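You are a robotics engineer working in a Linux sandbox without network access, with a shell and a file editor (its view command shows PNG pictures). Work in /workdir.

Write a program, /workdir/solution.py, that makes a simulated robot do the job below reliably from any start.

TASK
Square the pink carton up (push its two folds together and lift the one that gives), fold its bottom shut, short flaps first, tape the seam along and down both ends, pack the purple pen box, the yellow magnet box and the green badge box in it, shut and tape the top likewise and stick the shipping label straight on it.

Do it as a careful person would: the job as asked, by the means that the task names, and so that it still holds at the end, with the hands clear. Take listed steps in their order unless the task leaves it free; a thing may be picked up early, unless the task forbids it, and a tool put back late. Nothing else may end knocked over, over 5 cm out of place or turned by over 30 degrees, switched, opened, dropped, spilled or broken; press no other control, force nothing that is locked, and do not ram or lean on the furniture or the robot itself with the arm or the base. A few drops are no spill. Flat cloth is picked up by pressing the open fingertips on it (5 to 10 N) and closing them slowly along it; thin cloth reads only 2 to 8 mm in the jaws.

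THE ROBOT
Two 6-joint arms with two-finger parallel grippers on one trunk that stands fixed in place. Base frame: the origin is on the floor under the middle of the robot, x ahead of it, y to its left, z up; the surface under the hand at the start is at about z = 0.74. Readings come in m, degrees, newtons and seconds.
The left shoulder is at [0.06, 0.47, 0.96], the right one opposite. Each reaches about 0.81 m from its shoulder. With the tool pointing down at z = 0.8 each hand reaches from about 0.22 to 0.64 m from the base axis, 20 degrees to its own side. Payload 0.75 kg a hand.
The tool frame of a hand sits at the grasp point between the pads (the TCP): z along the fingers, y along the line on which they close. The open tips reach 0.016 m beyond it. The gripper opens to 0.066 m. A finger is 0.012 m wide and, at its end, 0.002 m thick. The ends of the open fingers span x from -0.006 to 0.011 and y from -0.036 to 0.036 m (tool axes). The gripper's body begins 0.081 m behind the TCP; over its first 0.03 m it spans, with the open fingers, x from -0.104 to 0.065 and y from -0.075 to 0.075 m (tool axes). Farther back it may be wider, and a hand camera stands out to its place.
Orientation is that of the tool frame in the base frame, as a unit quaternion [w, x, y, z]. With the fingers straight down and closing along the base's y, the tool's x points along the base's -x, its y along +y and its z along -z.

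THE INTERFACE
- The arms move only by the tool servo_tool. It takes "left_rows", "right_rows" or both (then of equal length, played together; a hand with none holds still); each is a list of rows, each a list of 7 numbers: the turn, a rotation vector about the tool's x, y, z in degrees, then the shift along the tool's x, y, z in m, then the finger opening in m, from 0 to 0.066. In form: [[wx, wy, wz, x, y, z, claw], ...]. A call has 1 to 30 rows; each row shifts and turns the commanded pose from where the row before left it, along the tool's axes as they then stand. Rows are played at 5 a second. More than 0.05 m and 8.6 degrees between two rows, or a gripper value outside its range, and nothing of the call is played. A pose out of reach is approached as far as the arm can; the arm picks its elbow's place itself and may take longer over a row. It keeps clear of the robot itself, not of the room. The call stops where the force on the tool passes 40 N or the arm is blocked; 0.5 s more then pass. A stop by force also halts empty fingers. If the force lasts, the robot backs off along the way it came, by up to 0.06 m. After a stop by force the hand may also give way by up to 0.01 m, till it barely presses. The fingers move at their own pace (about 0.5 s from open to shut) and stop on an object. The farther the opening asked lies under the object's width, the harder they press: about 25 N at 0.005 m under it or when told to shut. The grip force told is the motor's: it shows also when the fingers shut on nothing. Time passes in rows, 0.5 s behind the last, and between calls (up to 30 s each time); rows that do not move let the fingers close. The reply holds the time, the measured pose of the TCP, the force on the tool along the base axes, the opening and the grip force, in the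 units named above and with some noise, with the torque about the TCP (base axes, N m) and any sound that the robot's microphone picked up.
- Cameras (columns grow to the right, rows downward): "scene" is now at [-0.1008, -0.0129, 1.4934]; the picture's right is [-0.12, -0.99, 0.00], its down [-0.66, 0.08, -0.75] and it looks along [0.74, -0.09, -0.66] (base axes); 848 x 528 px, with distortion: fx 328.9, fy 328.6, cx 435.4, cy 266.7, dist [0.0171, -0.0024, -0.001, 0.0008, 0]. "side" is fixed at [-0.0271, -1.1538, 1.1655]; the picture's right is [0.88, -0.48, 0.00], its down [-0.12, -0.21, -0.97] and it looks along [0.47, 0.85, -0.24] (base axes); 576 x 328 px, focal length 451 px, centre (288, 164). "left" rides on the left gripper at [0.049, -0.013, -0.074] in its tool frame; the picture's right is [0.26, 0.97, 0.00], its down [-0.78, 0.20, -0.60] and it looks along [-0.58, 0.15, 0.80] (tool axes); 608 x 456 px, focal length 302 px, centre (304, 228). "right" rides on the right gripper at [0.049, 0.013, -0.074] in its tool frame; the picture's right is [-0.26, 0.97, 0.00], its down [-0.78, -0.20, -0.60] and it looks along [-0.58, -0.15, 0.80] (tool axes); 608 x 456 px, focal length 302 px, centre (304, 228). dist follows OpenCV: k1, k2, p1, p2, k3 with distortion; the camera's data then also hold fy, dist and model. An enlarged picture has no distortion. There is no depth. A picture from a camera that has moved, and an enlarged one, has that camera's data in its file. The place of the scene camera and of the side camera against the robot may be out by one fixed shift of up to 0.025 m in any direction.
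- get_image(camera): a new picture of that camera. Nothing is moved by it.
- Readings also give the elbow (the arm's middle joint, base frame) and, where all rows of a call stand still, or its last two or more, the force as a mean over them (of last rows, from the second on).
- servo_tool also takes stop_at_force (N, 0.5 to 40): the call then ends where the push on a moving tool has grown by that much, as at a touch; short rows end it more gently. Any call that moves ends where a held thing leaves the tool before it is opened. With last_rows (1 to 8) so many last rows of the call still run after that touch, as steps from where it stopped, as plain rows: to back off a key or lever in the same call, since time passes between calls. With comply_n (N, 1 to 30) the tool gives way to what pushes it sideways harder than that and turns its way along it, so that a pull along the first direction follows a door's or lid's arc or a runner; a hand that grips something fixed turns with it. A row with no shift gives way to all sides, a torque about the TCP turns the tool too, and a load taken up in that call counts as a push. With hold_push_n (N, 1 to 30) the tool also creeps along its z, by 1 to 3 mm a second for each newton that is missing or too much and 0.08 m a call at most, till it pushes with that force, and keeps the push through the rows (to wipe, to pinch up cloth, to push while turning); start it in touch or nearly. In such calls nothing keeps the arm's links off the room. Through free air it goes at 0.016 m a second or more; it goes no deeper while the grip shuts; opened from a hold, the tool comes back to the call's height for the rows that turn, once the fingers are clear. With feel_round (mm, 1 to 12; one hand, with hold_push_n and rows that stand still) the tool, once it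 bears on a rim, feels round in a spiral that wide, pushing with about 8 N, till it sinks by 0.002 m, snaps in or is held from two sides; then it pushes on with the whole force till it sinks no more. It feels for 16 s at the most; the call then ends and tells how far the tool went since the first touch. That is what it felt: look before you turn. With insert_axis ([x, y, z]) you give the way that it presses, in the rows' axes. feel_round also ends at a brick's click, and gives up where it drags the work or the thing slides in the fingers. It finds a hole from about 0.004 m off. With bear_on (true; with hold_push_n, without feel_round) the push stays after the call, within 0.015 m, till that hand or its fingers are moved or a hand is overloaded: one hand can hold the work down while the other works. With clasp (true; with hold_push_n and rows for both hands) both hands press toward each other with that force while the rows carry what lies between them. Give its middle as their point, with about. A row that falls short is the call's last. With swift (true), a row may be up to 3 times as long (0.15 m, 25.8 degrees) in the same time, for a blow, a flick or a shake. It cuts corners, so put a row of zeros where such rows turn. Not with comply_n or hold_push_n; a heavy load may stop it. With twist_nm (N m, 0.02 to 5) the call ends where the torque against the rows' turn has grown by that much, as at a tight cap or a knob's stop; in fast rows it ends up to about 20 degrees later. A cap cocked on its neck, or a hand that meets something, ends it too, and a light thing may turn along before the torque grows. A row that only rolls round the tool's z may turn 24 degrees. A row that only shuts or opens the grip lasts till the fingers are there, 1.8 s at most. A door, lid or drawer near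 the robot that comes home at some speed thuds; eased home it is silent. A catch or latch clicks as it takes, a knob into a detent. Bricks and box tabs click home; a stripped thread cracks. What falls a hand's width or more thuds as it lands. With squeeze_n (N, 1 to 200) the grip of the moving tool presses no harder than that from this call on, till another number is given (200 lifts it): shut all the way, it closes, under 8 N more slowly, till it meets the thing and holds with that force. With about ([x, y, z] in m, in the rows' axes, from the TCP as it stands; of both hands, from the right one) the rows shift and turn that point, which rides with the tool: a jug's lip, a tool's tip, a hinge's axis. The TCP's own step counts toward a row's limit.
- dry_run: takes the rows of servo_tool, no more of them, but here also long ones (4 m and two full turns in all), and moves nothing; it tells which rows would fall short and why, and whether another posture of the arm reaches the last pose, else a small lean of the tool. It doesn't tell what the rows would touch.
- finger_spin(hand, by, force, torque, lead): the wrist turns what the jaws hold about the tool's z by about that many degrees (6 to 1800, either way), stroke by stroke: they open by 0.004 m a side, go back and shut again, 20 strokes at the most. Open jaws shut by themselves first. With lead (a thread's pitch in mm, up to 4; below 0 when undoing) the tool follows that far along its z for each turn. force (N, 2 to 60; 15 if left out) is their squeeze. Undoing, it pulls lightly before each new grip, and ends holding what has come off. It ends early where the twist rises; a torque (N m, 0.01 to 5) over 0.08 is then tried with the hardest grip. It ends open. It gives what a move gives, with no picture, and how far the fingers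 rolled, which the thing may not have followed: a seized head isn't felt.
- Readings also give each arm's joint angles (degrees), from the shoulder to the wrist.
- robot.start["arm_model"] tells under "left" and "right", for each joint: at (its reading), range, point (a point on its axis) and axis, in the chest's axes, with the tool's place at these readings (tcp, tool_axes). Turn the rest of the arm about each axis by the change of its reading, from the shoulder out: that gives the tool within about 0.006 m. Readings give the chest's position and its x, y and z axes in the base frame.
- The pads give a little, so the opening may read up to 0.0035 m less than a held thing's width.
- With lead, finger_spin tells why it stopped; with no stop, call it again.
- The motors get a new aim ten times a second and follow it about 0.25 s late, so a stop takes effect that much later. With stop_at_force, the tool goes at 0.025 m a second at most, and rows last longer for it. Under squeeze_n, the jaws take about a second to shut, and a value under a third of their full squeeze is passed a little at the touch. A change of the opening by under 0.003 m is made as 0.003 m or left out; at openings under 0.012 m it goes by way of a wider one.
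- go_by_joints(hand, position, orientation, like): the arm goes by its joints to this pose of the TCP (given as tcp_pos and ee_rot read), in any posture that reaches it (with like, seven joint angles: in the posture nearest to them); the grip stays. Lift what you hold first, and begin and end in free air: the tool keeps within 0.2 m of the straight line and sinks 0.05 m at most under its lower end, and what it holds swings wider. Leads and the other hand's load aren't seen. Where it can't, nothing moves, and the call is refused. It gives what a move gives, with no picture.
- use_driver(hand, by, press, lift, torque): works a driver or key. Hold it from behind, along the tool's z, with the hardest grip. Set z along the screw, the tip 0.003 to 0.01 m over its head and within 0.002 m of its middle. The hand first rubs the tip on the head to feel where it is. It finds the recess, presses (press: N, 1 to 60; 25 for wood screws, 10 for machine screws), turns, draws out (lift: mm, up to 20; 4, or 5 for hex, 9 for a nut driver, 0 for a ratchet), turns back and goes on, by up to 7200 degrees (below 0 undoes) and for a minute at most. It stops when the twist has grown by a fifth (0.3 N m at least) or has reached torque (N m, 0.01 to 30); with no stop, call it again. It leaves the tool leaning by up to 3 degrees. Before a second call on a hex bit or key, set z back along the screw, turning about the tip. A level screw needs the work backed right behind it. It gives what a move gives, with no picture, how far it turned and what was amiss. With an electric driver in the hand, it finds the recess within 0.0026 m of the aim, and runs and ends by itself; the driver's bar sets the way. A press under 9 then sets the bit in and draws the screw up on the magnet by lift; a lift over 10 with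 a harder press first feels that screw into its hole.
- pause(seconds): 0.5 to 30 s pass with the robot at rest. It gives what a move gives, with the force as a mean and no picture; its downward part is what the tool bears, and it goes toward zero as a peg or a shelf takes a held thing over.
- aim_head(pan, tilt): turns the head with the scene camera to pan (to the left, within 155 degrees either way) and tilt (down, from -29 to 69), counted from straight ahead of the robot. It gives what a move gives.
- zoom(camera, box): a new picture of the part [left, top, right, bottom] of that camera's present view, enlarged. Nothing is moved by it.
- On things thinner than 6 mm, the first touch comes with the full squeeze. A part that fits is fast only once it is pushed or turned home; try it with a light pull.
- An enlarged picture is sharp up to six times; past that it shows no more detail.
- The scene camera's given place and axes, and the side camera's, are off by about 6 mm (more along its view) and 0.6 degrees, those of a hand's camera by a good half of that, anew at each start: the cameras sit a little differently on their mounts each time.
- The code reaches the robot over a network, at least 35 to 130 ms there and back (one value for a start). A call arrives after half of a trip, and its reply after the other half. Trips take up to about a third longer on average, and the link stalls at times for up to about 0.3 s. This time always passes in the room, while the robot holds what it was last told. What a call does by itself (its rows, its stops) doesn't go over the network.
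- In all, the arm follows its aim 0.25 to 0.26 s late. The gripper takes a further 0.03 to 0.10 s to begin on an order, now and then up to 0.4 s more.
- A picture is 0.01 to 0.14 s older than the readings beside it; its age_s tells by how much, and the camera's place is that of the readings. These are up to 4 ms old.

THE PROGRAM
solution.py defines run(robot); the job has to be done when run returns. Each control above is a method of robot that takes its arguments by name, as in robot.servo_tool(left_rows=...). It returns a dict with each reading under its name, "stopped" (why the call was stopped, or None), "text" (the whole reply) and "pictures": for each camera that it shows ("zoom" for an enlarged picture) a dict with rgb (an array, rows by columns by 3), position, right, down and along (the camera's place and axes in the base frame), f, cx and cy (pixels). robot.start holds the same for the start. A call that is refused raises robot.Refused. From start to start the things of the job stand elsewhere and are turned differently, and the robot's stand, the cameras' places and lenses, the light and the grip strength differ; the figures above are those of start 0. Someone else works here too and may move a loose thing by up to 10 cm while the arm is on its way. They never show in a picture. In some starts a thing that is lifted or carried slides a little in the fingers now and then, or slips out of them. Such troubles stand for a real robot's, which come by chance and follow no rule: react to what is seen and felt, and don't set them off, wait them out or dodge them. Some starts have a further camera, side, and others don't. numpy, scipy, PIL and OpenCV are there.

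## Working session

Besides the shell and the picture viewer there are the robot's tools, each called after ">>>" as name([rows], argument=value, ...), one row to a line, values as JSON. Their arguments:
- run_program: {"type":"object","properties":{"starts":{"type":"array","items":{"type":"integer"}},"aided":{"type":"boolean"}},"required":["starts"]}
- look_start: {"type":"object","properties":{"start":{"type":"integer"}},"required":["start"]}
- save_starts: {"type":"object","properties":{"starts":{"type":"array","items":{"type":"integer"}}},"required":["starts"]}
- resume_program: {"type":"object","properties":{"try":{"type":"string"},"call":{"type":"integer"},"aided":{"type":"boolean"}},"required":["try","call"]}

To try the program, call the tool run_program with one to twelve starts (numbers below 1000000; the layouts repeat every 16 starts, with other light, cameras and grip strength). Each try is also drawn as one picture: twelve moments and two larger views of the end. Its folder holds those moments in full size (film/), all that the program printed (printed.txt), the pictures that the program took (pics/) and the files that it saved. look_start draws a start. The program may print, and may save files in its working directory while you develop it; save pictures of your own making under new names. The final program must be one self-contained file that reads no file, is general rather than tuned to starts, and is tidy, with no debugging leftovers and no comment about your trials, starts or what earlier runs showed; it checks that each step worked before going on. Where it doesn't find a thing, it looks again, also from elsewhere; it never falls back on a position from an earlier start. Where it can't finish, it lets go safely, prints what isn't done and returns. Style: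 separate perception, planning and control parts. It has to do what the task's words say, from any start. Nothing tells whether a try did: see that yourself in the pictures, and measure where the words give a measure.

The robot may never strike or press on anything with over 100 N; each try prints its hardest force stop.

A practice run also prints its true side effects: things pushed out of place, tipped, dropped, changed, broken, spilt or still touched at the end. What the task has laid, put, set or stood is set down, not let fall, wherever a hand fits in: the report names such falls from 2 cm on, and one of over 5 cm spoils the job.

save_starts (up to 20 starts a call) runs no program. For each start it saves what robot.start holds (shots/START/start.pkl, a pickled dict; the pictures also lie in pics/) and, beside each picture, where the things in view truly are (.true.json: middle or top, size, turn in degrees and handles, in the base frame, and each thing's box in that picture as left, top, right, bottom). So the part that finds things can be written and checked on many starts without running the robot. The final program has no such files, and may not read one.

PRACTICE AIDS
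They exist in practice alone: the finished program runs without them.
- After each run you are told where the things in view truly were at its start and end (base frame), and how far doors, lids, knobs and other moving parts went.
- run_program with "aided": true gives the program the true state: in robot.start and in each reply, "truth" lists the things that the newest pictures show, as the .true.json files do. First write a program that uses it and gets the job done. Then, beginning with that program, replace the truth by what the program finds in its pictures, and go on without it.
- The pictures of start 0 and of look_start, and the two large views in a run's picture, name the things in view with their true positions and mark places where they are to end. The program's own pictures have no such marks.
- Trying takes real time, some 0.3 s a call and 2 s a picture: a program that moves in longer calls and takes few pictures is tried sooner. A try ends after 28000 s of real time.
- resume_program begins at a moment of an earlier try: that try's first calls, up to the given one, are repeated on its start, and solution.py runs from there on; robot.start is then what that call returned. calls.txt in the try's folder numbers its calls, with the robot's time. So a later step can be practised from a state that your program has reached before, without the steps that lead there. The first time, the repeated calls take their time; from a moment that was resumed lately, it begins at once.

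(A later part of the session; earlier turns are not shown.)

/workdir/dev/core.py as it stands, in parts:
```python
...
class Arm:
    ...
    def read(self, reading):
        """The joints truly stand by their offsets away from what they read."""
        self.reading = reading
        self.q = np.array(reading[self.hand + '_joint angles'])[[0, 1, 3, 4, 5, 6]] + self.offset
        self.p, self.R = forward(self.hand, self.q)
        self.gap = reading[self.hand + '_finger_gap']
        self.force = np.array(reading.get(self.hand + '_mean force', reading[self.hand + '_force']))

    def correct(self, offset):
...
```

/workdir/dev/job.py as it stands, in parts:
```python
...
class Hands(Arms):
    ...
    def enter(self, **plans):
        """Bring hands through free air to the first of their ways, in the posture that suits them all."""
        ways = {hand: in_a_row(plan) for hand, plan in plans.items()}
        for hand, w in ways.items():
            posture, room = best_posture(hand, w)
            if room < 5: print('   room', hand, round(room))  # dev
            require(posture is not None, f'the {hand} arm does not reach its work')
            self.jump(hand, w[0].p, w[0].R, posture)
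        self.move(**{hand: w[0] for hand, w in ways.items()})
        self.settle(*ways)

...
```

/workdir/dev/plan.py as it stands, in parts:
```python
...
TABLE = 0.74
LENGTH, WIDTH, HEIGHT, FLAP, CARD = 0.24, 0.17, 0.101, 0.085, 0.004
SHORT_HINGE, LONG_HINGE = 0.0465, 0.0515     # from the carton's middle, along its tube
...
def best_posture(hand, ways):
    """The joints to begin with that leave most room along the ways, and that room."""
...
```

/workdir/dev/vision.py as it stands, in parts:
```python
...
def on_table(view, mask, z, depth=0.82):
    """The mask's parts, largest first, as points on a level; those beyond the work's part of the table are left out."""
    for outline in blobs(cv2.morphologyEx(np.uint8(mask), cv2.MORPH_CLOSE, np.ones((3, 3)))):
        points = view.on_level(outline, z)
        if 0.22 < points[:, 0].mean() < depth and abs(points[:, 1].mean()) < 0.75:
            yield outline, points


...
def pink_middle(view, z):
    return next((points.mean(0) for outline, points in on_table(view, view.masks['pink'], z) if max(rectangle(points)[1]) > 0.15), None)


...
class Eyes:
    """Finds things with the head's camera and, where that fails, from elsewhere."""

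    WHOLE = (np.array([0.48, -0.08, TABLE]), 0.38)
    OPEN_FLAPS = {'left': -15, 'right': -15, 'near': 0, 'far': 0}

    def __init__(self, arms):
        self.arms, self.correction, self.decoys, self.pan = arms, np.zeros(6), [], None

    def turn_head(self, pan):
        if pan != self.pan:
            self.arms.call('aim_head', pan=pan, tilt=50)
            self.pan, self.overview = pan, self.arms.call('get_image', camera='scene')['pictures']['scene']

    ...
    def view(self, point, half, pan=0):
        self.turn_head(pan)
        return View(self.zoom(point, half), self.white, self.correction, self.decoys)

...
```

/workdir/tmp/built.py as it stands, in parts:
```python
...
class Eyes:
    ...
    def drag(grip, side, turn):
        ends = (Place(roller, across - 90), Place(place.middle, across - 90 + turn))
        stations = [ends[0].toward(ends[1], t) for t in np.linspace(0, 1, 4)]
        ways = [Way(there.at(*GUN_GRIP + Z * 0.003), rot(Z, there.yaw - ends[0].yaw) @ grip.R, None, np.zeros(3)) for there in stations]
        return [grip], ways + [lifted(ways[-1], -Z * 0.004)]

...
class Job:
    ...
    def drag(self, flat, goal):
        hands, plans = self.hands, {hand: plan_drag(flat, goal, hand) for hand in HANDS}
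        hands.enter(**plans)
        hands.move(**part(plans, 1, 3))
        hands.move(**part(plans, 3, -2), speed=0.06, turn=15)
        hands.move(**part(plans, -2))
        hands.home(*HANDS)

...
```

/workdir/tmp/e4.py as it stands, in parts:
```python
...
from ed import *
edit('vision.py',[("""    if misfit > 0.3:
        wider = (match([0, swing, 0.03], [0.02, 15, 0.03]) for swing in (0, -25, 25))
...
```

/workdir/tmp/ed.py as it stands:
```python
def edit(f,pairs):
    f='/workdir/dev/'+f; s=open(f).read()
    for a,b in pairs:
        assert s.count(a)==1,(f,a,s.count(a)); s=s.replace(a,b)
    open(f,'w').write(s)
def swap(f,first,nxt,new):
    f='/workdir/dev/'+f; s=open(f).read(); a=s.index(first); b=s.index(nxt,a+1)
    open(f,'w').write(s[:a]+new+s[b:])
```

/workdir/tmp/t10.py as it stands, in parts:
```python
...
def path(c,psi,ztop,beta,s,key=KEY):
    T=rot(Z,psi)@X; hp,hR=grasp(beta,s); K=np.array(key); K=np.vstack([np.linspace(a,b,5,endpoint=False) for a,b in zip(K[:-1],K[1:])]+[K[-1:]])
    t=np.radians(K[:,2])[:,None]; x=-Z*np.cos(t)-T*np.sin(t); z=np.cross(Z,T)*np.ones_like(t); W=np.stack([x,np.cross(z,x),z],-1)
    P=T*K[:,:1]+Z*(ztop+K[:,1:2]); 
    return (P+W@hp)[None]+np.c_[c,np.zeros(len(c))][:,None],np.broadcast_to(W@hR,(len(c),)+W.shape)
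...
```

```bash
cd /workdir; python3 - <<'E'
import sys; sys.path.insert(0,'tmp')
from ed import edit
edit('plan.py',[("LENGTH, WIDTH, HEIGHT, FLAP, CARD = 0.24, 0.17, 0.101, 0.085, 0.004","LENGTH, WIDTH, FLAP, CARD = 0.24, 0.17, 0.085, 0.004")])
edit('vision.py',[("    OPEN_FLAPS = {'left': -15, 'right': -15, 'near': 0, 'far': 0}\n",""),
 ("points.mean(0) for outline, points in on_table(view, view.masks['pink'], z)","points.mean(0) for _, points in on_table(view, view.masks['pink'], z)")])
edit('core.py',[("        self.force = np.array(reading.get(self.hand + '_mean force', reading[self.hand + '_force']))\n","        self.force = np.array(reading.get(self.hand + '_mean force', reading[self.hand + '_force']))  # dev\n")])
edit('job.py',[("""            posture, room = best_posture(hand, w)
            if room < 5: print('   room', hand, round(room))  # dev
""","""            posture = best_posture(hand, w)[0]
""")])
E
grep -n "HEIGHT\|OPEN_FLAPS" dev/*.py | head; sed -n 330,480p dev/plan.py
```

```text
    return plan_hold(carton, [(-0.075, 0, 0.025, 10, 48, 0.02, 0), (-0.06, 0.066, 0.03, 35, 36, 0.012, 0),
                              (-0.01, 0.066, 0.025, 62, 48, 0.012, 0), (-0.01, 0.066, 0.003, 62, 48, 0.012, 13)])


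def plan_clasp(middle, axis, half, turn, hand, tilt, force=0.0):
    """A hand on the wall that lies half from the middle along axis, rolled about the axis by turn."""
    inward = HANDS[hand] * axis
    R = rot(np.cross(Z, inward), tilt) @ rot(axis, turn) @ leaning(inward, 90)
    return tips(middle - inward * half, R, 0.05, inward * force)


def plan_slide(carton, goal):
    """Both hands clasp the carton by its long walls, as near to their middle as the left one reaches, and slide it to goal."""
    def ways(hand, u):
        def on(share, off, above, force=0.0):
            place = carton.toward(goal, share)
            return plan_clasp(place.at(u, 0, 0.025 + above), -place.a, WIDTH / 2 + CARD + off, 0, hand, 16, force)
        return [on(0, 0.035, 0.13), on(0, 0.025, 0), *(on(share, 0, 0, 6.5) for share in (0, 0.5, 1)), on(1, 0.025, 0), on(1, 0.035, 0.13)]
    u = next((u for u in (-0.01, -0.035, -0.06) if best_posture('left', ways('left', u))[1] > 5), -0.085)
    return {hand: ways(hand, u) for hand in HANDS}


def plan_stand_up(tube, goal):
    """The left hand pinches the lying tube's upper long flap, and swings the tube onto its top flaps."""
    def ways(swing, side):
        def on(share, turn, bend, above=0.0, back=0.0, grip=None):
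            place = tube.toward(goal, share)
            body, flap = rot(place.u, -turn), rot(place.u, bend - turn)
            height = TABLE + (LONG_HINGE + FLAP) * sind(turn) + (WIDTH / 2 + CARD) * cosd(turn)
            hinge = np.r_[place.middle[:2], height + above] + body @ (Z * (WIDTH + CARD) / 2 - place.a * LONG_HINGE)
            R = flap @ frame(along(place.yaw + 90 - swing), y=side * Z)
            return tips(hinge - place.u * 0.045 - flap @ place.a * (FLAP - 0.024) - R @ Z * back, R, grip)
        return [on(0, 0, -8, 0.06, 0.06, OPEN), on(0, 0, -5, 0, 0.05), on(0, 0, -4),
                on(0, 8, 0, 0.012), on(0.1, 28, 2, 0.02), on(0.3, 50, 2, 0.02), on(0.65, 70, 2, 0.02), on(1, 90, 2, 0.018),
                on(1, 90, 0, -0.002), on(1, 90, 0, grip=0.04), on(1, 90, 0, 0, 0.06)]
    return roomiest('left', (ways(swing, side) for swing in (15, 24, 32) for side in (1, -1)))


def plan_turn_over(carton, goal, hand):
    """Clasp the carton by its long walls, and turn it onto its bottom."""
    half, first, last = WIDTH / 2 + CARD, carton.at(z=-0.012), goal.at(z=0.012)
    high, turn = carton.toward(goal, 0.5), 180 if hand == 'left' else 155
    high = Place(np.r_[high.middle[:2], 0.96], high.yaw)
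    return [plan_clasp(*step[:4], hand, *step[4:]) for step in (
        (first + Z * 0.12, -carton.a, half + 0.06, turn, 15), (first, -carton.a, half + 0.025, turn, 10),
        (first, -carton.a, half, turn, 10, 6), (first + Z * 0.04, -carton.a, half, turn, 5, 6),
        *((high.middle, -high.a, half, turn - done, 0, 6) for done in (0, 60, 120, 180)),
        (last + Z * 0.025, -goal.a, half, turn - 180, 17, 6), (last, -goal.a, half, turn - 180, 20, 6),
        (last, -goal.a, half + 0.03, turn - 180, 20), (last + Z * 0.15, -goal.a, half + 0.07, turn - 180, 25))]


PACKING = {'purple': (-0.033, -0.04, 5, -22), 'yellow': (-0.056, 0.032, -7, 17), 'green': (0.018, 0.032, 12, 17)}


def plan_packing(carton, name, size, above, force=0.0):
    """The left hand with a box over its place in the carton, leaning so as to clear the flaps."""
    u, a, pitch, roll = PACKING[name]
    _, width, height = size
    rest = 2 * CARD - LID + (height * cosd(roll) + width * abs(sind(roll))) / 2
    u, pitch = np.interp(above, (0.02, 0.07), (u, u / 3)), np.interp(above, (0.02, 0.11), (pitch, max(pitch, 3)))
    roll = np.interp(above, (0.11, 0.21), (roll, min(roll, -8)))
    return plan_box_grip(Place(carton.at(u, a, rest), carton.yaw), pitch, roll, above)._replace(push=-Z * force)


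def plan_gun_lift(gun, slid=(0, 0, 0)):
    """From above the lying gun to its handle, and on till it stands upright on its roller."""
    lying, held_at = rot(Z, gun.yaw), GUN_GRIP - slid
    grip = Way(gun.middle + lying @ held_at, lying @ rot(X, 8) @ GRIP_AXES, 0.05, np.zeros(3))
    end, raised = -Z * 0.026, []
    for roll, pitch, yaw, up in ((18, 10, -10, 0), (40, 16, -25, 0), (70, 24, -40, 0.001), (88, 30, -48, 0.003), (90, 35, -52, 0.07)):
        R = rot(Z, yaw) @ lying @ rot(Y, pitch) @ rot(X, roll)
        raised.append(Way(gun.middle + end + Z * (up + ROLLER * sind(roll)) + R @ (held_at - end), R @ GRIP_AXES, SHUT, np.zeros(3)))
    return [lifted(grip, Z * 0.12), lifted(grip, Z * 0.035), grip], raised


def plan_gun_look(point):
    """From high up, past the carton, the right hand's camera sees a point above its fingers."""
    toward = unit((point - shoulder('right')) * [1, 1, 0])
    return roomiest('right', ([Way(point + Z * 0.41 - toward * short, leaning(toward, heading([0.46, short + 0.06]) - 12), OPEN)]
                              for short in (0.2, 0.27, 0.34, 0.42)))


def plan_gun_pinch(point, across, pitch, roll, side):
    """The fingers close along the heading across, pitched toward where a gun that lies on its plate has its roller."""
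    ahead = along(across - 90)
    return Way(point, rot(ahead, roll) @ frame(ahead * sind(pitch) - Z * cosd(pitch), y=side * along(across)), None, np.zeros(3))


def plan_gun_fetches(roller, axes, place):
    """Plans for a gun that is out of its place, the best first: each has the ways down to it, those to carry it and those to lay it down."""
    on_edge = abs(axes[2, 1]) > abs(axes[2, 2])
    across, ahead = heading(axes[:, 2 if on_edge else 1]), along(heading(axes[:, 0]))
    handle, clearing = roller + axes @ GUN_TAIL, place.at(*GUN_GRIP[:2])

    def hang_and_lay(grip, side, turn):
        hanging = clearing + Z * 0.285
        return ([grip._replace(p=np.r_[(0.8 * handle + 0.2 * hanging)[:2], hanging[2]])]
                + [plan_gun_pinch(hanging, across + turn * t, 0, 0, side) for t in np.linspace(0, 1, 4)],
                [plan_gun_pinch(place.at(-0.25 * cosd(slope), 0.033, 0.25 * sind(slope) + above), across + turn, lean, 0, side)
                 for slope, above, lean in ((58, 0.04, 50), (52, 0, 45), (25, 0, 25), (0, 0, 8))])

    def tip_over(grip, side, turn):
        there = clearing - rot(Z, turn) @ ahead * 0.1 + Z * 0.015
        return ([lifted(grip, Z * 0.01), plan_gun_pinch(there + along(across + turn) * 0.03, across + turn, 0, 0, side)],
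                [plan_gun_pinch(there, across + turn, 0, 48, side)])

    def drag(grip, side, turn):
        ends = (Place(roller, across - 90), Place(place.middle, across - 90 + turn))
        stations = [ends[0].toward(ends[1], t) for t in np.linspace(0, 1, 4)]
        ways = [Way(there.at(*GUN_GRIP + Z * 0.003), rot(Z, there.yaw - ends[0].yaw) @ grip.R, None, np.zeros(3)) for there in stations]
        return [grip], ways + [lifted(ways[-1], -Z * 0.004)]

    home = wrap(place.yaw + 90 - across)
    methods = [(handle, tip_over, (0, 50, -50)) if on_edge else (handle, hang_and_lay, (home, home - 360 * np.sign(home)))]
    if axes[2, 2] > 0.9:
        methods.insert(0, (roller + axes @ GUN_GRIP, drag, (home,)))
    for point, move, turns in methods:
        for roll, pitch, side, turn in product((0, 12, -12, 22, -22), (0, 20, -20, 35, -35), (1, -1), turns):
            grip = plan_gun_pinch(point, across, pitch, roll, side)
            yield [lifted(grip, Z * above) for above in (0.11, 0.04, 0)], *move(grip, side, turn)


def plan_gun_hauls(roller, axes, place):
    """Plans that only draw the gun nearer: pressed on its flat side, or pinched by a part that the leaning hand reaches."""
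    def outward(point, lean):
        return leaning(unit((point - shoulder('right')) * [1, 1, 0]), lean)

    pull = unit((place.at(*GUN_GRIP) - roller - axes @ GUN_MASS) * [1, 1, 0])
    if abs(axes[2, 2]) > 0.9:
        for lean, x in product((0, 12, 22), (-0.1, -0.07)):
            point = roller + axes @ [x, 0.045, 0] + Z * 0.024
            press = tips(point, outward(point, lean), 0.015, -Z * 10)
            yield ([lifted(press, Z * 0.09), lifted(press, Z * 0.025), press],
                   [press._replace(p=press.p + pull * far, push=press.push + pull * 5) for far in (0.02, 0.14)], [])
    spots = (GUN_TAIL, GUN_GRIP) + (GUN_HEAD,) * int(axes[2, 2] > -0.9)
    for far, lean, spot, side in product((0.18, 0.1, 0.05), (0, 20, 35, 45, 55, 65), spots, (1, -1)):
        point = roller + axes @ spot
        fingers = outward(point, lean) @ Z
        R = frame(fingers, y=side * np.cross(fingers, axes[:, 0]))
        grip = Way(point + Z * max(0, TABLE + 0.004 - (point + HAND_SHAPE @ R.T)[:, 2].min()), R, None, np.zeros(3))
        yield [lifted(grip, Z * above - fingers * back) for above, back in ((0.06, 0.05), (0, 0.045), (0, 0))], [lifted(grip, pull * far)], []


def choose_gun_fetch(roller, axes, place, carton):
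    """The first plan that the right arm reaches with the hand clear of the carton."""
    for room, plan in product((6, 1), (*plan_gun_fetches(roller, axes, place), *plan_gun_hauls(roller, axes, place))):
        grip = plan[0][-1]
        low = [point for point in grip.p + HAND_SHAPE @ grip.R.T if point[2] < carton.middle[2] + LID + FLAP / 2]
        if distance_to(np.array(low), [carton]) > 0.005 and best_posture('right', in_a_row(plan))[1] > room:
            return plan
    raise Trouble('the tape gun lies out of reach')
```

```bash
cd /workdir; python3 dev/build.py tmp/built.py; sed -n 1060,1072p tmp/built.py; python3 - <<'E'
import sys; sys.path.insert(0,'tmp')
from ed import edit
edit('plan.py',[("    def drag(grip, side, turn):","    def drag(grip, _, turn):")])
E
python3 dev/build.py; python3 tmp/unused.py solution.py; cp solution.py old/solution_139.py; cat dev/go.sh
```

```text
2064 lines
        there = clearing - rot(Z, turn) @ ahead * 0.1 + Z * 0.015
        return ([lifted(grip, Z * 0.01), plan_gun_pinch(there + along(across + turn) * 0.03, across + turn, 0, 0, side)],
                [plan_gun_pinch(there, across + turn, 0, 48, side)])

    def drag(grip, side, turn):
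        ends = (Place(roller, across - 90), Place(place.middle, across - 90 + turn))
        stations = [ends[0].toward(ends[1], t) for t in np.linspace(0, 1, 4)]
        ways = [Way(there.at(*GUN_GRIP + Z * 0.003), rot(Z, there.yaw - ends[0].yaw) @ grip.R, None, np.zeros(3)) for there in stations]
        return [grip], ways + [lifted(ways[-1], -Z * 0.004)]

    home = wrap(place.yaw + 90 - across)
    methods = [(handle, tip_over, (0, 50, -50)) if on_edge else (handle, hang_and_lay, (home, home - 360 * np.sign(home)))]
    if axes[2, 2] > 0.9:
2064 lines
unused __getitem__
unused run
attr stored only {'__doc__'}
undefined set()
long lines 3 154
#!/bin/bash
# usage: go.sh "stage stage from..to" [RUN_startS/mark] [gun|peek]   -> writes solution.py
cd /workdir; dev/snap.sh
S=None; [ -n "$2" ] && S="'/workdir/runs/$2.pkl'"
cat > solution.py <<F
import sys; sys.path.insert(0,'/workdir/dev')
from run import go
def run(robot): go(robot,'$1',$S,'$3')
F
```

>>> run_program(starts=[97,98,99,100,101,102,103,104,105,106,107,108], aided=false)

```text
start 97: the program ran to its end; ended at 950 s after 527 calls; force stops 0; side effects: none; picture: runs/139_start97/film.png
truly, at the start (base frame, m): pink carton middle [0.478, -0.124, 0.742], turned -86.0 degrees; purple pen box middle [0.491, 0.112, 0.755], turned 60.0 degrees; pink carton inside top [0.434, -0.128, 0.828], turned -86.0 degrees; yellow magnet box middle [0.359, 0.086, 0.756], turned -30.0 degrees; green badge box middle [0.531, 0.241, 0.758], turned -95.0 degrees; shipping label middle [0.6, 0.12, 0.815], turned -90.0 degrees; pink carton left bottom flap middle [0.386, -0.096, 0.749], turned to 0.0 degrees (shut 90.0, open 0.0); pink carton front bottom flap middle [0.384, -0.131, 0.742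], turned to 0.0 degrees (shut 90.0, open 0.0); pink carton left wall middle [0.475, -0.089, 0.749], turned to 2.0 degrees (shut 90.0, open 0.0); pink carton back bottom flap middle [0.397, -0.301, 0.752], turned to 0.0 degrees (shut 90.0, open 0.0); pink carton right bottom flap middle [0.404, -0.336, 0.745], turned to -0.0 degrees (shut 90.0, open 0.0); pink carton left top flap middle [0.565, -0.082, 0.749], turned to 0.0 degrees (shut 90.0, open 0.0); pink carton back wall middle [0.491, -0.294, 0.752], turned to 178.0 degrees (shut 90.0, open 0.0); pink carton front top flap middle [0.572, -0.117, 0.742], turned to 0.0 degrees (shut 90.0, open 0.0); pink carton right wall middle [0.494, -0.329, 0.745], turned to 2.0 degrees (shut 90.0, open 0.0)
truly, at the end (base frame, m): pink carton middle [0.373, -0.191, 0.792], turned 157.0 degrees; purple pen box middle [0.359, -0.135, 0.762], turned 156.0 degrees; pink carton inside top [0.407, -0.111, 0.748], turned 157.0 degrees; yellow magnet box middle [0.367, -0.054, 0.763], turned -23.0 degrees; green badge box middle [0.431, -0.082, 0.763], turned -24.0 degrees; shipping label middle [0.391, -0.146, 0.845], turned -113.0 degrees; teal tape gun middle [0.495, -0.512, 0.769], turned 9.0 degrees; pink carton front top flap middle [0.39, -0.151, 0.843], turned to 90.2 degrees (shut 90.0, open 0.0); pink carton left top flap middle [0.478, -0.141, 0.834], turned to 97.1 degrees (shut 90.0, open 0.0)
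truly, parts that move: pink carton left bottom flap turns from 90 (shut) to 0 (open) degrees: 0 at the start, 0 to 141.6 on the way, 89.7 at the end; pink carton front bottom flap turns from 90 (shut) to 0 (open) degrees: 0 at the start, -38.6 to 90.3 on the way, 90 at the end; pink carton left wall turns from 90 (shut) to 0 (open) degrees: 2 at the start, 2 to 135 on the way, 88.7 at the end; pink carton back bottom flap turns from 90 (shut) to 0 (open) degrees: 0 at the start, -39.6 to 90.4 on the way, 90 at the end; pink carton right bottom flap turns from 90 (shut) to 0 (open) degrees: -0 at the start, -0 to 159.1 on the way, 89.7 at the end; pink carton left top flap turns from 90 (shut) to 0 (open) degrees: 0 at the start, -0.1 to 158.9 on the way, 97.1 at the end; pink carton back wall turns from 90 (shut) to 0 (open) degrees: 178 at the start, 45 to 178 on the way, 91.3 at the end; pink carton front top flap turns from 90 (shut) to 0 (open) degrees: 0 at the start, -40.6 to 90.6 on the way, 90.2 at the end
Setback: stopped in row 10 (left hand): the held thing left the tool; the commanded pose is now the measured one
The carton is packed, taped and labelled.

start 98: the program ran to its end; ended at 1114 s after 631 calls; force stops 0; side effects: none; picture: runs/139_start98/film.png
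truly, at the start (base frame, m): pink carton middle [0.447, -0.128, 0.742], turned -69.0 degrees; purple pen box middle [0.521, 0.229, 0.755], turned 178.0 degrees; pink carton inside top [0.405, -0.144, 0.828], turned -69.0 degrees; yellow magnet box middle [0.361, 0.128, 0.756], turned 84.0 degrees; green badge box middle [0.489, 0.113, 0.758], turned -65.0 degrees; shipping label middle [0.627, 0.129, 0.815], turned -97.0 degrees; pink carton front bottom flap middle [0.359, -0.161, 0.742], turned to 0.0 degrees (shut 90.0, open 0.0); pink carton left bottom flap middle [0.35, -0.127, 0.749], turned to 0.0 degrees (shut 90.0, open 0.0); pink carton back bottom flap middle [0.42, -0.32, 0.752], turned to 0.0 degrees (shut 90.0, open 0.0); pink carton left wall middle [0.434, -0.095, 0.749], turned to 2.0 degrees (shut 90.0, open 0.0); pink carton back wall middle [0.507, -0.287, 0.752], turned to 178.0 degrees (shut 90.0, open 0.0); pink carton right bottom flap middle [0.436, -0.352, 0.745], turned to -0.0 degrees (shut 90.0, open 0.0); pink carton left top flap middle [0.518, -0.063, 0.749], turned to 0.0 degrees (shut 90.0, open 0.0); pink carton front top flap middle [0.534, -0.094, 0.742], turned to 0.0 degrees (shut 90.0, open 0.0); pink carton back top flap middle [0.595, -0.253, 0.752], turned to 0.0 degrees (shut 90.0, open 0.0); label feeder middle [0.653, 0.126, 0.777], turned -97.0 degrees
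truly, at the end (base frame, m): pink carton middle [0.371, -0.183, 0.792], turned 157.0 degrees; purple pen box middle [0.353, -0.128, 0.762], turned 157.0 degrees; pink carton inside top [0.404, -0.103, 0.748], turned 157.0 degrees; yellow magnet box middle [0.362, -0.048, 0.763], turned 158.0 degrees; green badge box middle [0.427, -0.072, 0.763], turned -21.0 degrees; shipping label middle [0.387, -0.137, 0.845], turned -112.0 degrees; teal tape gun middle [0.487, -0.512, 0.769], turned 10.0 degrees; pink carton front top flap middle [0.388, -0.143, 0.843], turned to 90.2 degrees (shut 90.0, open 0.0); pink carton left top flap middle [0.474, -0.133, 0.835], turned to 95.9 degrees (shut 90.0, open 0.0)
truly, parts that move: pink carton front bottom flap turns from 90 (shut) to 0 (open) degrees: 0 at the start, -36.4 to 90.3 on the way, 90 at the end; pink carton left bottom flap turns from 90 (shut) to 0 (open) degrees: 0 at the start, 0 to 145.6 on the way, 89.7 at the end; pink carton back bottom flap turns from 90 (shut) to 0 (open) degrees: 0 at the start, -39.4 to 90.4 on the way, 90 at the end; pink carton left wall turns from 90 (shut) to 0 (open) degrees: 2 at the start, 2 to 135 on the way, 87.9 at the end; pink carton back wall turns from 90 (shut) to 0 (open) degrees: 178 at the start, 45 to 178 on the way, 92.1 at the end; pink carton right bottom flap turns from 90 (shut) to 0 (open) degrees: -0 at the start, -0 to 158.1 on the way, 89.7 at the end; pink carton left top flap turns from 90 (shut) to 0 (open) degrees: 0 at the start, 0 to 157.1 on the way, 95.9 at the end; pink carton front top flap turns from 90 (shut) to 0 (open) degrees: 0 at the start, -42.2 to 90.4 on the way, 90.2 at the end
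Setback: stopped in row 4 (left hand): the held thing left the tool; the commanded pose is now the measured one
Setback: stopped in row 4 (left hand): the held thing left the tool; the commanded pose is now the measured one
Setback: stopped in row 20 (right hand): the held thing left the tool; the commanded pose is now the measured one
Setback: stopped in row 13 (left hand): the held thing left the tool; the commanded pose is now the measured one
The carton is packed, taped and labelled.

start 99: the program ran to its end; ended at 964 s after 517 calls; force stops 0; side effects: none; picture: runs/139_start99/film.png
truly, at the start (base frame, m): purple pen box middle [0.416, 0.164, 0.755], turned -177.0 degrees; pink carton inside top [0.458, -0.13, 0.828], turned -87.0 degrees; yellow magnet box middle [0.366, 0.046, 0.756], turned -11.0 degrees; green badge box middle [0.477, 0.062, 0.758], turned -46.0 degrees; shipping label middle [0.653, 0.085, 0.815], turned -119.0 degrees; pink carton left bottom flap middle [0.411, -0.097, 0.749], turned to 0.0 degrees (shut 90.0, open 0.0); pink carton front bottom flap middle [0.409, -0.132, 0.742], turned to 0.0 degrees (shut 90.0, open 0.0); pink carton left wall middle [0.501, -0.093, 0.749], turned to 2.0 degrees (shut 90.0, open 0.0); pink carton back bottom flap middle [0.417, -0.302, 0.752], turned to 0.0 degrees (shut 90.0, open 0.0); pink carton back wall middle [0.511, -0.297, 0.752], turned to 178.0 degrees (shut 90.0, open 0.0); pink carton left top flap middle [0.591, -0.088, 0.749], turned to 0.0 degrees (shut 90.0, open 0.0); pink carton front top flap middle [0.597, -0.123, 0.742], turned to 0.0 degrees (shut 90.0, open 0.0); pink carton back top flap middle [0.605, -0.293, 0.752], turned to 0.0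 degrees (shut 90.0, open 0.0); label feeder middle [0.676, 0.072, 0.777], turned -119.0 degrees
truly, at the end (base frame, m): pink carton middle [0.375, -0.177, 0.792], turned 161.0 degrees; purple pen box middle [0.356, -0.116, 0.762], turned 161.0 degrees; pink carton inside top [0.402, -0.095, 0.748], turned 161.0 degrees; yellow magnet box middle [0.359, -0.043, 0.763], turned -19.0 degrees; green badge box middle [0.431, -0.068, 0.764], turned -18.0 degrees; shipping label middle [0.39, -0.131, 0.845], turned -109.0 degrees; teal tape gun middle [0.491, -0.51, 0.769], turned 9.0 degrees; pink carton front top flap middle [0.389, -0.136, 0.843], turned to 90.3 degrees (shut 90.0, open 0.0); pink carton left top flap middle [0.474, -0.121, 0.834], turned to 96.5 degrees (shut 90.0, open 0.0)
truly, parts that move: pink carton left bottom flap turns from 90 (shut) to 0 (open) degrees: 0 at the start, 0 to 149.9 on the way, 89.7 at the end; pink carton front bottom flap turns from 90 (shut) to 0 (open) degrees: 0 at the start, -37.7 to 90.3 on the way, 90 at the end; pink carton left wall turns from 90 (shut) to 0 (open) degrees: 2 at the start, 2 to 135 on the way, 87.7 at the end; pink carton back bottom flap turns from 90 (shut) to 0 (open) degrees: 0 at the start, -40.1 to 90.4 on the way, 90 at the end; pink carton back wall turns from 90 (shut) to 0 (open) degrees: 178 at the start, 45 to 178 on the way, 92.3 at the end; pink carton left top flap turns from 90 (shut) to 0 (open) degrees: 0 at the start, -0.1 to 158.3 on the way, 96.5 at the end; pink carton front top flap turns from 90 (shut) to 0 (open) degrees: 0 at the start, -43.7 to 90.4 on the way, 90.3 at the end; pink carton back top flap turns from 90 (shut) to 0 (open) degrees: 0 at the start, -47.9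 to 90.3 on the way, 90.2 at the end
Setback: the purple box has moved
The carton is packed, taped and labelled.

start 100: the program ran to its end; ended at 1097 s after 615 calls; force stops 0; side effects: none; picture: runs/139_start100/film.png
truly, at the start (base frame, m): pink carton middle [0.41, -0.113, 0.742], turned -78.0 degrees; purple pen box middle [0.503, 0.227, 0.755], turned -177.0 degrees; pink carton inside top [0.366, -0.122, 0.828], turned -78.0 degrees; yellow magnet box middle [0.338, 0.079, 0.756], turned 107.0 degrees; green badge box middle [0.449, 0.088, 0.758], turned -108.0 degrees; shipping label middle [0.609, 0.097, 0.815], turned -92.0 degrees; pink carton back wall middle [0.444, -0.279, 0.752], turned to 178.0 degrees (shut 90.0, open 0.0); pink carton back bottom flap middle [0.352, -0.298, 0.752], turned to 0.0 degrees (shut 90.0, open 0.0); pink carton back top flap middle [0.536, -0.26, 0.752], turned to 0.0 degrees (shut 90.0, open 0.0); pink carton left wall middle [0.403, -0.078, 0.749], turned to 2.0 degrees (shut 90.0, open 0.0); pink carton front bottom flap middle [0.318, -0.132, 0.742], turned to 0.0 degrees (shut 90.0, open 0.0); pink carton left bottom flap middle [0.315, -0.097, 0.749], turned to 0.0 degrees (shut 90.0, open 0.0); pink carton front top flap middle [0.502, -0.094, 0.742], turned to 0.0 degrees (shut 90.0, open 0.0); pink carton left top flap middle [0.491, -0.06, 0.749], turned to 0.0 degrees (shut 90.0, open 0.0); teal tape gun middle [0.494, -0.516, 0.769], turned 10.0 degrees; label feeder middle [0.635, 0.096, 0.777], turned -92.0 degrees
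truly, at the end (base frame, m): pink carton middle [0.363, -0.189, 0.792], turned 155.0 degrees; purple pen box middle [0.349, -0.135, 0.762], turned 154.0 degrees; pink carton inside top [0.4, -0.11, 0.748], turned 155.0 degrees; yellow magnet box middle [0.361, -0.055, 0.763], turned 155.0 degrees; green badge box middle [0.429, -0.084, 0.764], turned -25.0 degrees; shipping label middle [0.38, -0.143, 0.845], turned -115.0 degrees; teal tape gun middle [0.5, -0.513, 0.769], turned 10.0 degrees; pink carton front top flap middle [0.381, -0.15, 0.843], turned to 90.2 degrees (shut 90.0, open 0.0); pink carton left top flap middle [0.468, -0.144, 0.834], turned to 96.6 degrees (shut 90.0, open 0.0)
truly, parts that move: pink carton back wall turns from 90 (shut) to 0 (open) degrees: 178 at the start, 45 to 178 on the way, 92.3 at the end; pink carton back bottom flap turns from 90 (shut) to 0 (open) degrees: 0 at the start, -39.6 to 90.4 on the way, 90 at the end; pink carton back top flap turns from 90 (shut) to 0 (open) degrees: 0 at the start, -44.6 to 90.3 on the way, 90.2 at the end; pink carton left wall turns from 90 (shut) to 0 (open) degrees: 2 at the start, 2 to 135 on the way, 87.7 at the end; pink carton front bottom flap turns from 90 (shut) to 0 (open) degrees: 0 at the start, -36.9 to 90.3 on the way, 90 at the end; pink carton left bottom flap turns from 90 (shut) to 0 (open) degrees: 0 at the start, 0 to 150.5 on the way, 89.7 at the end; pink carton front top flap turns from 90 (shut) to 0 (open) degrees: 0 at the start, -41.6 to 90.4 on the way, 90.2 at the end; pink carton left top flap turns from 90 (shut) to 0 (open) degrees: 0 at the start, 0 to 158.2 on the way, 96.6 at the end
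Setback: the tape has torn
Setback: the purple box has moved
The carton is packed, taped and labelled.

start 101: the program ran to its end; ended at 939 s after 512 calls; force stops 0; side effects: none; picture: runs/139_start101/film.png
truly, at the start (base frame, m): pink carton middle [0.401, -0.122, 0.742], turned -82.0 degrees; purple pen box middle [0.436, 0.176, 0.755], turned -10.0 degrees; pink carton inside top [0.357, -0.128, 0.828], turned -82.0 degrees; yellow magnet box middle [0.483, 0.081, 0.756], turned -35.0 degrees; green badge box middle [0.449, 0.291, 0.758], turned 64.0 degrees; shipping label middle [0.629, 0.096, 0.815], turned -72.0 degrees; pink carton left bottom flap middle [0.307, -0.1, 0.749], turned to 0.0 degrees (shut 90.0, open 0.0); pink carton front bottom flap middle [0.308, -0.135, 0.742], turned to 0.0 degrees (shut 90.0, open 0.0); pink carton left wall middle [0.396, -0.087, 0.749], turned to 2.0 degrees (shut 90.0, open 0.0); pink carton back bottom flap middle [0.332, -0.303, 0.752], turned to 0.0 degrees (shut 90.0, open 0.0); pink carton left top flap middle [0.485, -0.074, 0.749], turned to 0.0 degrees (shut 90.0, open 0.0); pink carton back wall middle [0.425, -0.29, 0.752], turned to 178.0 degrees (shut 90.0, open 0.0); pink carton front top flap middle [0.494, -0.108, 0.742], turned to 0.0 degrees (shut 90.0, open 0.0); pink carton right bottom flap middle [0.341, -0.337, 0.745], turned to -0.0 degrees (shut 90.0, open 0.0); pink carton right wall middle [0.43, -0.325, 0.745], turned to 2.0 degrees (shut 90.0, open 0.0); label feeder middle [0.654, 0.104, 0.777], turned -72.0 degrees
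truly, at the end (base frame, m): pink carton middle [0.364, -0.19, 0.792], turned 156.0 degrees; purple pen box middle [0.35, -0.132, 0.762], turned -25.0 degrees; pink carton inside top [0.399, -0.11, 0.748], turned 156.0 degrees; yellow magnet box middle [0.364, -0.055, 0.763], turned -23.0 degrees; green badge box middle [0.431, -0.079, 0.775], turned 160.0 degrees; shipping label middle [0.385, -0.143, 0.845], turned -113.0 degrees; teal tape gun middle [0.491, -0.511, 0.769], turned 11.0 degrees; pink carton front top flap middle [0.381, -0.15, 0.843], turned to 90.3 degrees (shut 90.0, open 0.0); pink carton left top flap middle [0.467, -0.142, 0.834], turned to 97.0 degrees (shut 90.0, open 0.0)
truly, parts that move: pink carton left bottom flap turns from 90 (shut) to 0 (open) degrees: 0 at the start, 0 to 151.7 on the way, 89.7 at the end; pink carton front bottom flap turns from 90 (shut) to 0 (open) degrees: 0 at the start, -38.9 to 90.4 on the way, 90 at the end; pink carton left wall turns from 90 (shut) to 0 (open) degrees: 2 at the start, 2 to 135 on the way, 87.8 at the end; pink carton back bottom flap turns from 90 (shut) to 0 (open) degrees: 0 at the start, -37.9 to 90.4 on the way, 90 at the end; pink carton left top flap turns from 90 (shut) to 0 (open) degrees: 0 at the start, 0 to 158.9 on the way, 97 at the end; pink carton back wall turns from 90 (shut) to 0 (open) degrees: 178 at the start, 45 to 178 on the way, 92.2 at the end; pink carton front top flap turns from 90 (shut) to 0 (open) degrees: 0 at the start, -42.3 to 90.4 on the way, 90.3 at the end; pink carton right bottom flap turns from 90 (shut) to 0 (open) degrees: -0 at the start, -0 to 159.3 on the way, 89.7 at the end
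The carton is packed, taped and labelled.

start 102: the program ran to its end; ended at 1105 s after 594 calls; force stops 0; side effects: none; picture: runs/139_start102/film.png
truly, at the start (base frame, m): pink carton middle [0.434, -0.126, 0.742], turned -59.0 degrees; purple pen box middle [0.445, 0.174, 0.755], turned -1.0 degrees; pink carton inside top [0.396, -0.148, 0.828], turned -59.0 degrees; yellow magnet box middle [0.475, 0.267, 0.756], turned -1.0 degrees; green badge box middle [0.362, 0.057, 0.758], turned -71.0 degrees; shipping label middle [0.613, 0.137, 0.815], turned -75.0 degrees; pink carton left bottom flap middle [0.339, -0.141, 0.749], turned to 0.0 degrees (shut 90.0, open 0.0); pink carton front bottom flap middle [0.353, -0.174, 0.742], turned to 0.0 degrees (shut 90.0, open 0.0); pink carton left wall middle [0.416, -0.095, 0.749], turned to 2.0 degrees (shut 90.0, open 0.0); pink carton left top flap middle [0.493, -0.049, 0.749], turned to 0.0 degrees (shut 90.0, open 0.0); pink carton front top flap middle [0.514, -0.077, 0.742], turned to 0.0 degrees (shut 90.0, open 0.0); label feeder middle [0.638, 0.144, 0.777], turned -75.0 degrees; pink carton back bottom flap middle [0.44, -0.319, 0.752], turned to 0.0 degrees (shut 90.0, open 0.0); pink carton back wall middle [0.521, -0.271, 0.752], turned to 178.0 degrees (shut 90.0, open 0.0); pink carton right bottom flap middle [0.462, -0.348, 0.745], turned to -0.0 degrees (shut 90.0, open 0.0)
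truly, at the end (base frame, m): pink carton middle [0.358, -0.185, 0.792], turned 158.0 degrees; purple pen box middle [0.348, -0.124, 0.762], turned -23.0 degrees; pink carton inside top [0.392, -0.105, 0.748], turned 158.0 degrees; yellow magnet box middle [0.352, -0.046, 0.763], turned -22.0 degrees; green badge box middle [0.422, -0.076, 0.764], turned -24.0 degrees; shipping label middle [0.372, -0.138, 0.845], turned -112.0 degrees; teal tape gun middle [0.494, -0.516, 0.769], turned 10.0 degrees; pink carton front top flap middle [0.375, -0.145, 0.843], turned to 90.2 degrees (shut 90.0, open 0.0); pink carton left top flap middle [0.461, -0.136, 0.834], turned to 96.8 degrees (shut 90.0, open 0.0)
truly, parts that move: pink carton left bottom flap turns from 90 (shut) to 0 (open) degrees: 0 at the start, 0 to 152.2 on the way, 89.7 at the end; pink carton front bottom flap turns from 90 (shut) to 0 (open) degrees: 0 at the start, -38.5 to 90.4 on the way, 90 at the end; pink carton left wall turns from 90 (shut) to 0 (open) degrees: 2 at the start, 2 to 135 on the way, 87.7 at the end; pink carton left top flap turns from 90 (shut) to 0 (open) degrees: 0 at the start, -0.1 to 158.5 on the way, 96.8 at the end; pink carton front top flap turns from 90 (shut) to 0 (open) degrees: 0 at the start, -43.2 to 90.4 on the way, 90.2 at the end; pink carton back bottom flap turns from 90 (shut) to 0 (open) degrees: 0 at the start, -41.2 to 90.5 on the way, 90 at the end; pink carton back wall turns from 90 (shut) to 0 (open) degrees: 178 at the start, 45 to 178 on the way, 92.3 at the end; pink carton right bottom flap turns from 90 (shut) to 0 (open) degrees: -0 at the start, -0 to 159.4 on the way, 89.7 at the end
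Setback: stopped in row 16 (right hand): the held thing left the tool; the commanded pose is now the measured one
Setback: stopped in row 18 (right hand): the held thing left the tool; the commanded pose is now the measured one
The carton is packed, taped and labelled.

start 103: the program ran to its end; ended at 1032 s after 568 calls; force stops 0; side effects: none; picture: runs/139_start103/film.png
truly, at the start (base frame, m): pink carton middle [0.409, -0.148, 0.742], turned -80.0 degrees; purple pen box middle [0.479, 0.257, 0.755], turned -38.0 degrees; pink carton inside top [0.365, -0.156, 0.828], turned -80.0 degrees; yellow magnet box middle [0.356, 0.043, 0.756], turned -151.0 degrees; green badge box middle [0.513, 0.071, 0.758], turned 86.0 degrees; shipping label middle [0.626, 0.142, 0.815], turned -78.0 degrees; pink carton left bottom flap middle [0.314, -0.13, 0.749], turned to 0.0 degrees (shut 90.0, open 0.0); pink carton front bottom flap middle [0.317, -0.165, 0.742], turned to 0.0 degrees (shut 90.0, open 0.0); pink carton left wall middle [0.403, -0.114, 0.749], turned to 2.0 degrees (shut 90.0, open 0.0); pink carton left top flap middle [0.491, -0.098, 0.749], turned to 0.0 degrees (shut 90.0, open 0.0); pink carton back bottom flap middle [0.347, -0.332, 0.752], turned to 0.0 degrees (shut 90.0, open 0.0); pink carton front top flap middle [0.501, -0.132, 0.742], turned to 0.0 degrees (shut 90.0, open 0.0); pink carton back wall middle [0.439, -0.315, 0.752], turned to 178.0 degrees (shut 90.0, open 0.0); pink carton right bottom flap middle [0.357, -0.366, 0.745], turned to -0.0 degrees (shut 90.0, open 0.0); pink carton right wall middle [0.446, -0.35, 0.745], turned to 2.0 degrees (shut 90.0, open 0.0); pink carton back top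 flap middle [0.532, -0.299, 0.752], turned to 0.0 degrees (shut 90.0, open 0.0)
truly, at the end (base frame, m): pink carton middle [0.371, -0.172, 0.792], turned 162.0 degrees; purple pen box middle [0.353, -0.111, 0.762], turned -19.0 degrees; pink carton inside top [0.398, -0.089, 0.748], turned 162.0 degrees; yellow magnet box middle [0.357, -0.04, 0.763], turned 163.0 degrees; green badge box middle [0.423, -0.061, 0.764], turned 160.0 degrees; shipping label middle [0.384, -0.121, 0.845], turned -108.0 degrees; teal tape gun middle [0.492, -0.516, 0.769], turned 11.0 degrees; pink carton front top flap middle [0.385, -0.131, 0.843], turned to 90.3 degrees (shut 90.0, open 0.0)
truly, parts that move: pink carton left bottom flap turns from 90 (shut) to 0 (open) degrees: 0 at the start, 0 to 154.3 on the way, 89.7 at the end; pink carton front bottom flap turns from 90 (shut) to 0 (open) degrees: 0 at the start, -39.4 to 90.4 on the way, 90 at the end; pink carton left wall turns from 90 (shut) to 0 (open) degrees: 2 at the start, 2 to 135 on the way, 87.7 at the end; pink carton left top flap turns from 90 (shut) to 0 (open) degrees: 0 at the start, -0.1 to 158.7 on the way, 96.7 at the end; pink carton back bottom flap turns from 90 (shut) to 0 (open) degrees: 0 at the start, -36.3 to 90.5 on the way, 90 at the end; pink carton front top flap turns from 90 (shut) to 0 (open) degrees: 0 at the start, -44.6 to 90.4 on the way, 90.3 at the end; pink carton back wall turns from 90 (shut) to 0 (open) degrees: 178 at the start, 45 to 178 on the way, 92.3 at the end; pink carton right bottom flap turns from 90 (shut) to 0 (open) degrees: -0 at the start, -0 to 159.5 on the way, 89.7 at the end
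Setback: stopped in row 13 (right hand): the held thing left the tool; the commanded pose is now the measured one
The carton is packed, taped and labelled.

start 104: the program ran to its end; ended at 943 s after 534 calls; force stops 0; side effects: none; picture: runs/139_start104/film.png
truly, at the start (base frame, m): pink carton middle [0.447, -0.132, 0.742], turned -60.0 degrees; purple pen box middle [0.394, 0.109, 0.755], turned -106.0 degrees; pink carton inside top [0.408, -0.154, 0.828], turned -60.0 degrees; yellow magnet box middle [0.588, 0.238, 0.756], turned 145.0 degrees; green badge box middle [0.549, 0.103, 0.758], turned 163.0 degrees; shipping label middle [0.643, 0.091, 0.815], turned -87.0 degrees; pink carton left bottom flap middle [0.351, -0.146, 0.749], turned to 0.0 degrees (shut 90.0, open 0.0); pink carton front bottom flap middle [0.366, -0.179, 0.742], turned to 0.0 degrees (shut 90.0, open 0.0); pink carton left wall middle [0.429, -0.101, 0.749], turned to 2.0 degrees (shut 90.0, open 0.0); pink carton left top flap middle [0.507, -0.056, 0.749], turned to 0.0 degrees (shut 90.0, open 0.0); pink carton front top flap middle [0.528, -0.084, 0.742], turned to 0.0 degrees (shut 90.0, open 0.0); pink carton back bottom flap middle [0.451, -0.326, 0.752], turned to 0.0 degrees (shut 90.0, open 0.0); pink carton back wall middle [0.532, -0.278, 0.752], turned to 178.0 degrees (shut 90.0, open 0.0); pink carton right bottom flap middle [0.472, -0.354, 0.745], turned to -0.0 degrees (shut 90.0, open 0.0); pink carton right wall middle [0.55, -0.309, 0.745], turned to 2.0 degrees (shut 90.0, open 0.0); pink carton back top flap middle [0.613, -0.231, 0.752], turned to 0.0 degrees (shut 90.0, open 0.0)
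truly, at the end (base frame, m): pink carton middle [0.384, -0.186, 0.792], turned 159.0 degrees; purple pen box middle [0.37, -0.129, 0.762], turned -22.0 degrees; pink carton inside top [0.416, -0.105, 0.748], turned 159.0 degrees; yellow magnet box middle [0.376, -0.051, 0.763], turned 159.0 degrees; green badge box middle [0.445, -0.079, 0.764], turned 158.0 degrees; shipping label middle [0.401, -0.139, 0.845], turned -111.0 degrees; teal tape gun middle [0.494, -0.516, 0.769], turned 9.0 degrees; pink carton front top flap middle [0.4, -0.145, 0.843], turned to 90.3 degrees (shut 90.0, open 0.0); pink carton left top flap middle [0.486, -0.134, 0.834], turned to 96.9 degrees (shut 90.0, open 0.0)
truly, parts that move: pink carton left bottom flap turns from 90 (shut) to 0 (open) degrees: 0 at the start, 0 to 150.7 on the way, 89.7 at the end; pink carton front bottom flap turns from 90 (shut) to 0 (open) degrees: 0 at the start, -37.8 to 90.4 on the way, 90 at the end; pink carton left wall turns from 90 (shut) to 0 (open) degrees: 2 at the start, 2 to 135 on the way, 87.7 at the end; pink carton left top flap turns from 90 (shut) to 0 (open) degrees: 0 at the start, 0 to 158.8 on the way, 96.9 at the end; pink carton front top flap turns from 90 (shut) to 0 (open) degrees: 0 at the start, -42.1 to 90.4 on the way, 90.3 at the end; pink carton back bottom flap turns from 90 (shut) to 0 (open) degrees: 0 at the start, -40.3 to 90.4 on the way, 90 at the end; pink carton back wall turns from 90 (shut) to 0 (open) degrees: 178 at the start, 45 to 178 on the way, 92.3 at the end; pink carton right bottom flap turns from 90 (shut) to 0 (open) degrees: -0 at the start, -0 to 159 on the way, 89.7 at the end
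The carton is packed, taped and labelled.

start 105: the program ran to its end; ended at 1237 s after 651 calls; force stops 0; side effects: none; picture: runs/139_start105/film.png
truly, at the start (base frame, m): pink carton middle [0.47, -0.13, 0.742], turned -101.0 degrees; purple pen box middle [0.525, 0.25, 0.755], turned 92.0 degrees; pink carton inside top [0.427, -0.121, 0.828], turned -101.0 degrees; yellow magnet box middle [0.37, 0.091, 0.756], turned -6.0 degrees; green badge box middle [0.396, 0.209, 0.758], turned -87.0 degrees; shipping label middle [0.618, 0.085, 0.815], turned -115.0 degrees; pink carton front bottom flap middle [0.378, -0.112, 0.742], turned to 0.0 degrees (shut 90.0, open 0.0); pink carton left bottom flap middle [0.389, -0.078, 0.749], turned to 0.0 degrees (shut 90.0, open 0.0); pink carton back bottom flap middle [0.345, -0.279, 0.752], turned to 0.0 degrees (shut 90.0, open 0.0); pink carton left wall middle [0.477, -0.096, 0.749], turned to 2.0 degrees (shut 90.0, open 0.0); pink carton right bottom flap middle [0.343, -0.314, 0.745], turned to -0.0 degrees (shut 90.0, open 0.0); pink carton back wall middle [0.438, -0.297, 0.752], turned to 178.0 degrees (shut 90.0, open 0.0); pink carton left top flap middle [0.565, -0.113, 0.749], turned to 0.0 degrees (shut 90.0, open 0.0); pink carton front top flap middle [0.562, -0.148, 0.742], turned to 0.0 degrees (shut 90.0, open 0.0); label feeder middle [0.642, 0.074, 0.777], turned -115.0 degrees; pink carton back top flap middle [0.53, -0.315, 0.752], turned to 0.0 degrees (shut 90.0, open 0.0)
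truly, at the end (base frame, m): pink carton middle [0.392, -0.188, 0.792], turned 159.0 degrees; purple pen box middle [0.373, -0.136, 0.762], turned 159.0 degrees; pink carton inside top [0.422, -0.107, 0.748], turned 159.0 degrees; yellow magnet box middle [0.38, -0.054, 0.763], turned -19.0 degrees; green badge box middle [0.444, -0.079, 0.764], turned -21.0 degrees; shipping label middle [0.405, -0.143, 0.845], turned -111.0 degrees; teal tape gun middle [0.497, -0.507, 0.769], turned 11.0 degrees; pink carton front top flap middle [0.407, -0.148, 0.843], turned to 90.2 degrees (shut 90.0, open 0.0)
truly, parts that move: pink carton front bottom flap turns from 90 (shut) to 0 (open) degrees: 0 at the start, -36.2 to 90.3 on the way, 90 at the end; pink carton left bottom flap turns from 90 (shut) to 0 (open) degrees: 0 at the start, 0 to 145.9 on the way, 89.7 at the end; pink carton back bottom flap turns from 90 (shut) to 0 (open) degrees: 0 at the start, -40.2 to 90.4 on the way, 90 at the end; pink carton left wall turns from 90 (shut) to 0 (open) degrees: 2 at the start, 2 to 135 on the way, 87.7 at the end; pink carton right bottom flap turns from 90 (shut) to 0 (open) degrees: -0 at the start, -0 to 157.8 on the way, 89.7 at the end; pink carton back wall turns from 90 (shut) to 0 (open) degrees: 178 at the start, 45 to 178 on the way, 92.3 at the end; pink carton left top flap turns from 90 (shut) to 0 (open) degrees: 0 at the start, -0.1 to 158.4 on the way, 96.6 at the end; pink carton front top flap turns from 90 (shut) to 0 (open) degrees: 0 at the start, -40.4 to 90.4 on the way, 90.2 at the end
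Setback: the tape gun has slid in the fingers
The carton is packed, taped and labelled.

start 106: the program ran to its end; ended at 935 s after 513 calls; force stops 0; side effects: none; picture: runs/139_start106/film.png
truly, at the start (base frame, m): purple pen box middle [0.463, 0.152, 0.755], turned -2.0 degrees; pink carton inside top [0.431, -0.114, 0.828], turned -93.0 degrees; yellow magnet box middle [0.415, 0.081, 0.756], turned -1.0 degrees; green badge box middle [0.445, 0.248, 0.758], turned -98.0 degrees; shipping label middle [0.624, 0.174, 0.815], turned -111.0 degrees; pink carton back bottom flap middle [0.373, -0.282, 0.752], turned to 0.0 degrees (shut 90.0, open 0.0); pink carton front bottom flap middle [0.382, -0.112, 0.742], turned to 0.0 degrees (shut 90.0, open 0.0); pink carton left bottom flap middle [0.387, -0.077, 0.749], turned to 0.0 degrees (shut 90.0, open 0.0); pink carton back wall middle [0.467, -0.286, 0.752], turned to 178.0 degrees (shut 90.0, open 0.0); pink carton right bottom flap middle [0.375, -0.317, 0.745], turned to -0.0 degrees (shut 90.0, open 0.0); pink carton left wall middle [0.477, -0.082, 0.749], turned to 2.0 degrees (shut 90.0, open 0.0); pink carton back top flap middle [0.561, -0.291, 0.752], turned to 0.0 degrees (shut 90.0, open 0.0); pink carton front top flap middle [0.569, -0.121, 0.742], turned to 0.0 degrees (shut 90.0, open 0.0); pink carton left top flap middle [0.567, -0.086, 0.749], turned to 0.0 degrees (shut 90.0, open 0.0); teal tape gun middle [0.494, -0.516, 0.769], turned 10.0 degrees; label feeder middle [0.648, 0.165, 0.777], turned -111.0 degrees
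truly, at the end (base frame, m): pink carton middle [0.362, -0.185, 0.792], turned 157.0 degrees; purple pen box middle [0.347, -0.128, 0.762], turned -25.0 degrees; pink carton inside top [0.396, -0.105, 0.748], turned 157.0 degrees; yellow magnet box middle [0.358, -0.049, 0.763], turned -23.0 degrees; green badge box middle [0.425, -0.079, 0.764], turned -24.0 degrees; shipping label middle [0.376, -0.142, 0.845], turned -113.0 degrees; teal tape gun middle [0.487, -0.515, 0.769], turned 10.0 degrees; pink carton front top flap middle [0.379, -0.145, 0.843], turned to 90.2 degrees (shut 90.0, open 0.0); pink carton left top flap middle [0.465, -0.137, 0.834], turned to 96.4 degrees (shut 90.0, open 0.0)
truly, parts that move: pink carton back bottom flap turns from 90 (shut) to 0 (open) degrees: 0 at the start, -40.2 to 90.5 on the way, 90 at the end; pink carton front bottom flap turns from 90 (shut) to 0 (open) degrees: 0 at the start, -38.8 to 90.4 on the way, 90 at the end; pink carton left bottom flap turns from 90 (shut) to 0 (open) degrees: 0 at the start, 0 to 153 on the way, 89.7 at the end; pink carton back wall turns from 90 (shut) to 0 (open) degrees: 178 at the start, 45 to 178 on the way, 92.3 at the end; pink carton right bottom flap turns from 90 (shut) to 0 (open) degrees: -0 at the start, -0 to 158.8 on the way, 89.7 at the end; pink carton left wall turns from 90 (shut) to 0 (open) degrees: 2 at the start, 2 to 135 on the way, 87.7 at the end; pink carton back top flap turns from 90 (shut) to 0 (open) degrees: 0 at the start, -45.9 to 90.3 on the way, 90.2 at the end; pink carton front top flap turns from 90 (shut) to 0 (open) degrees: 0 at the start, -42.3 to 90.4 on the way, 90.2 at the end
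The carton is packed, taped and labelled.

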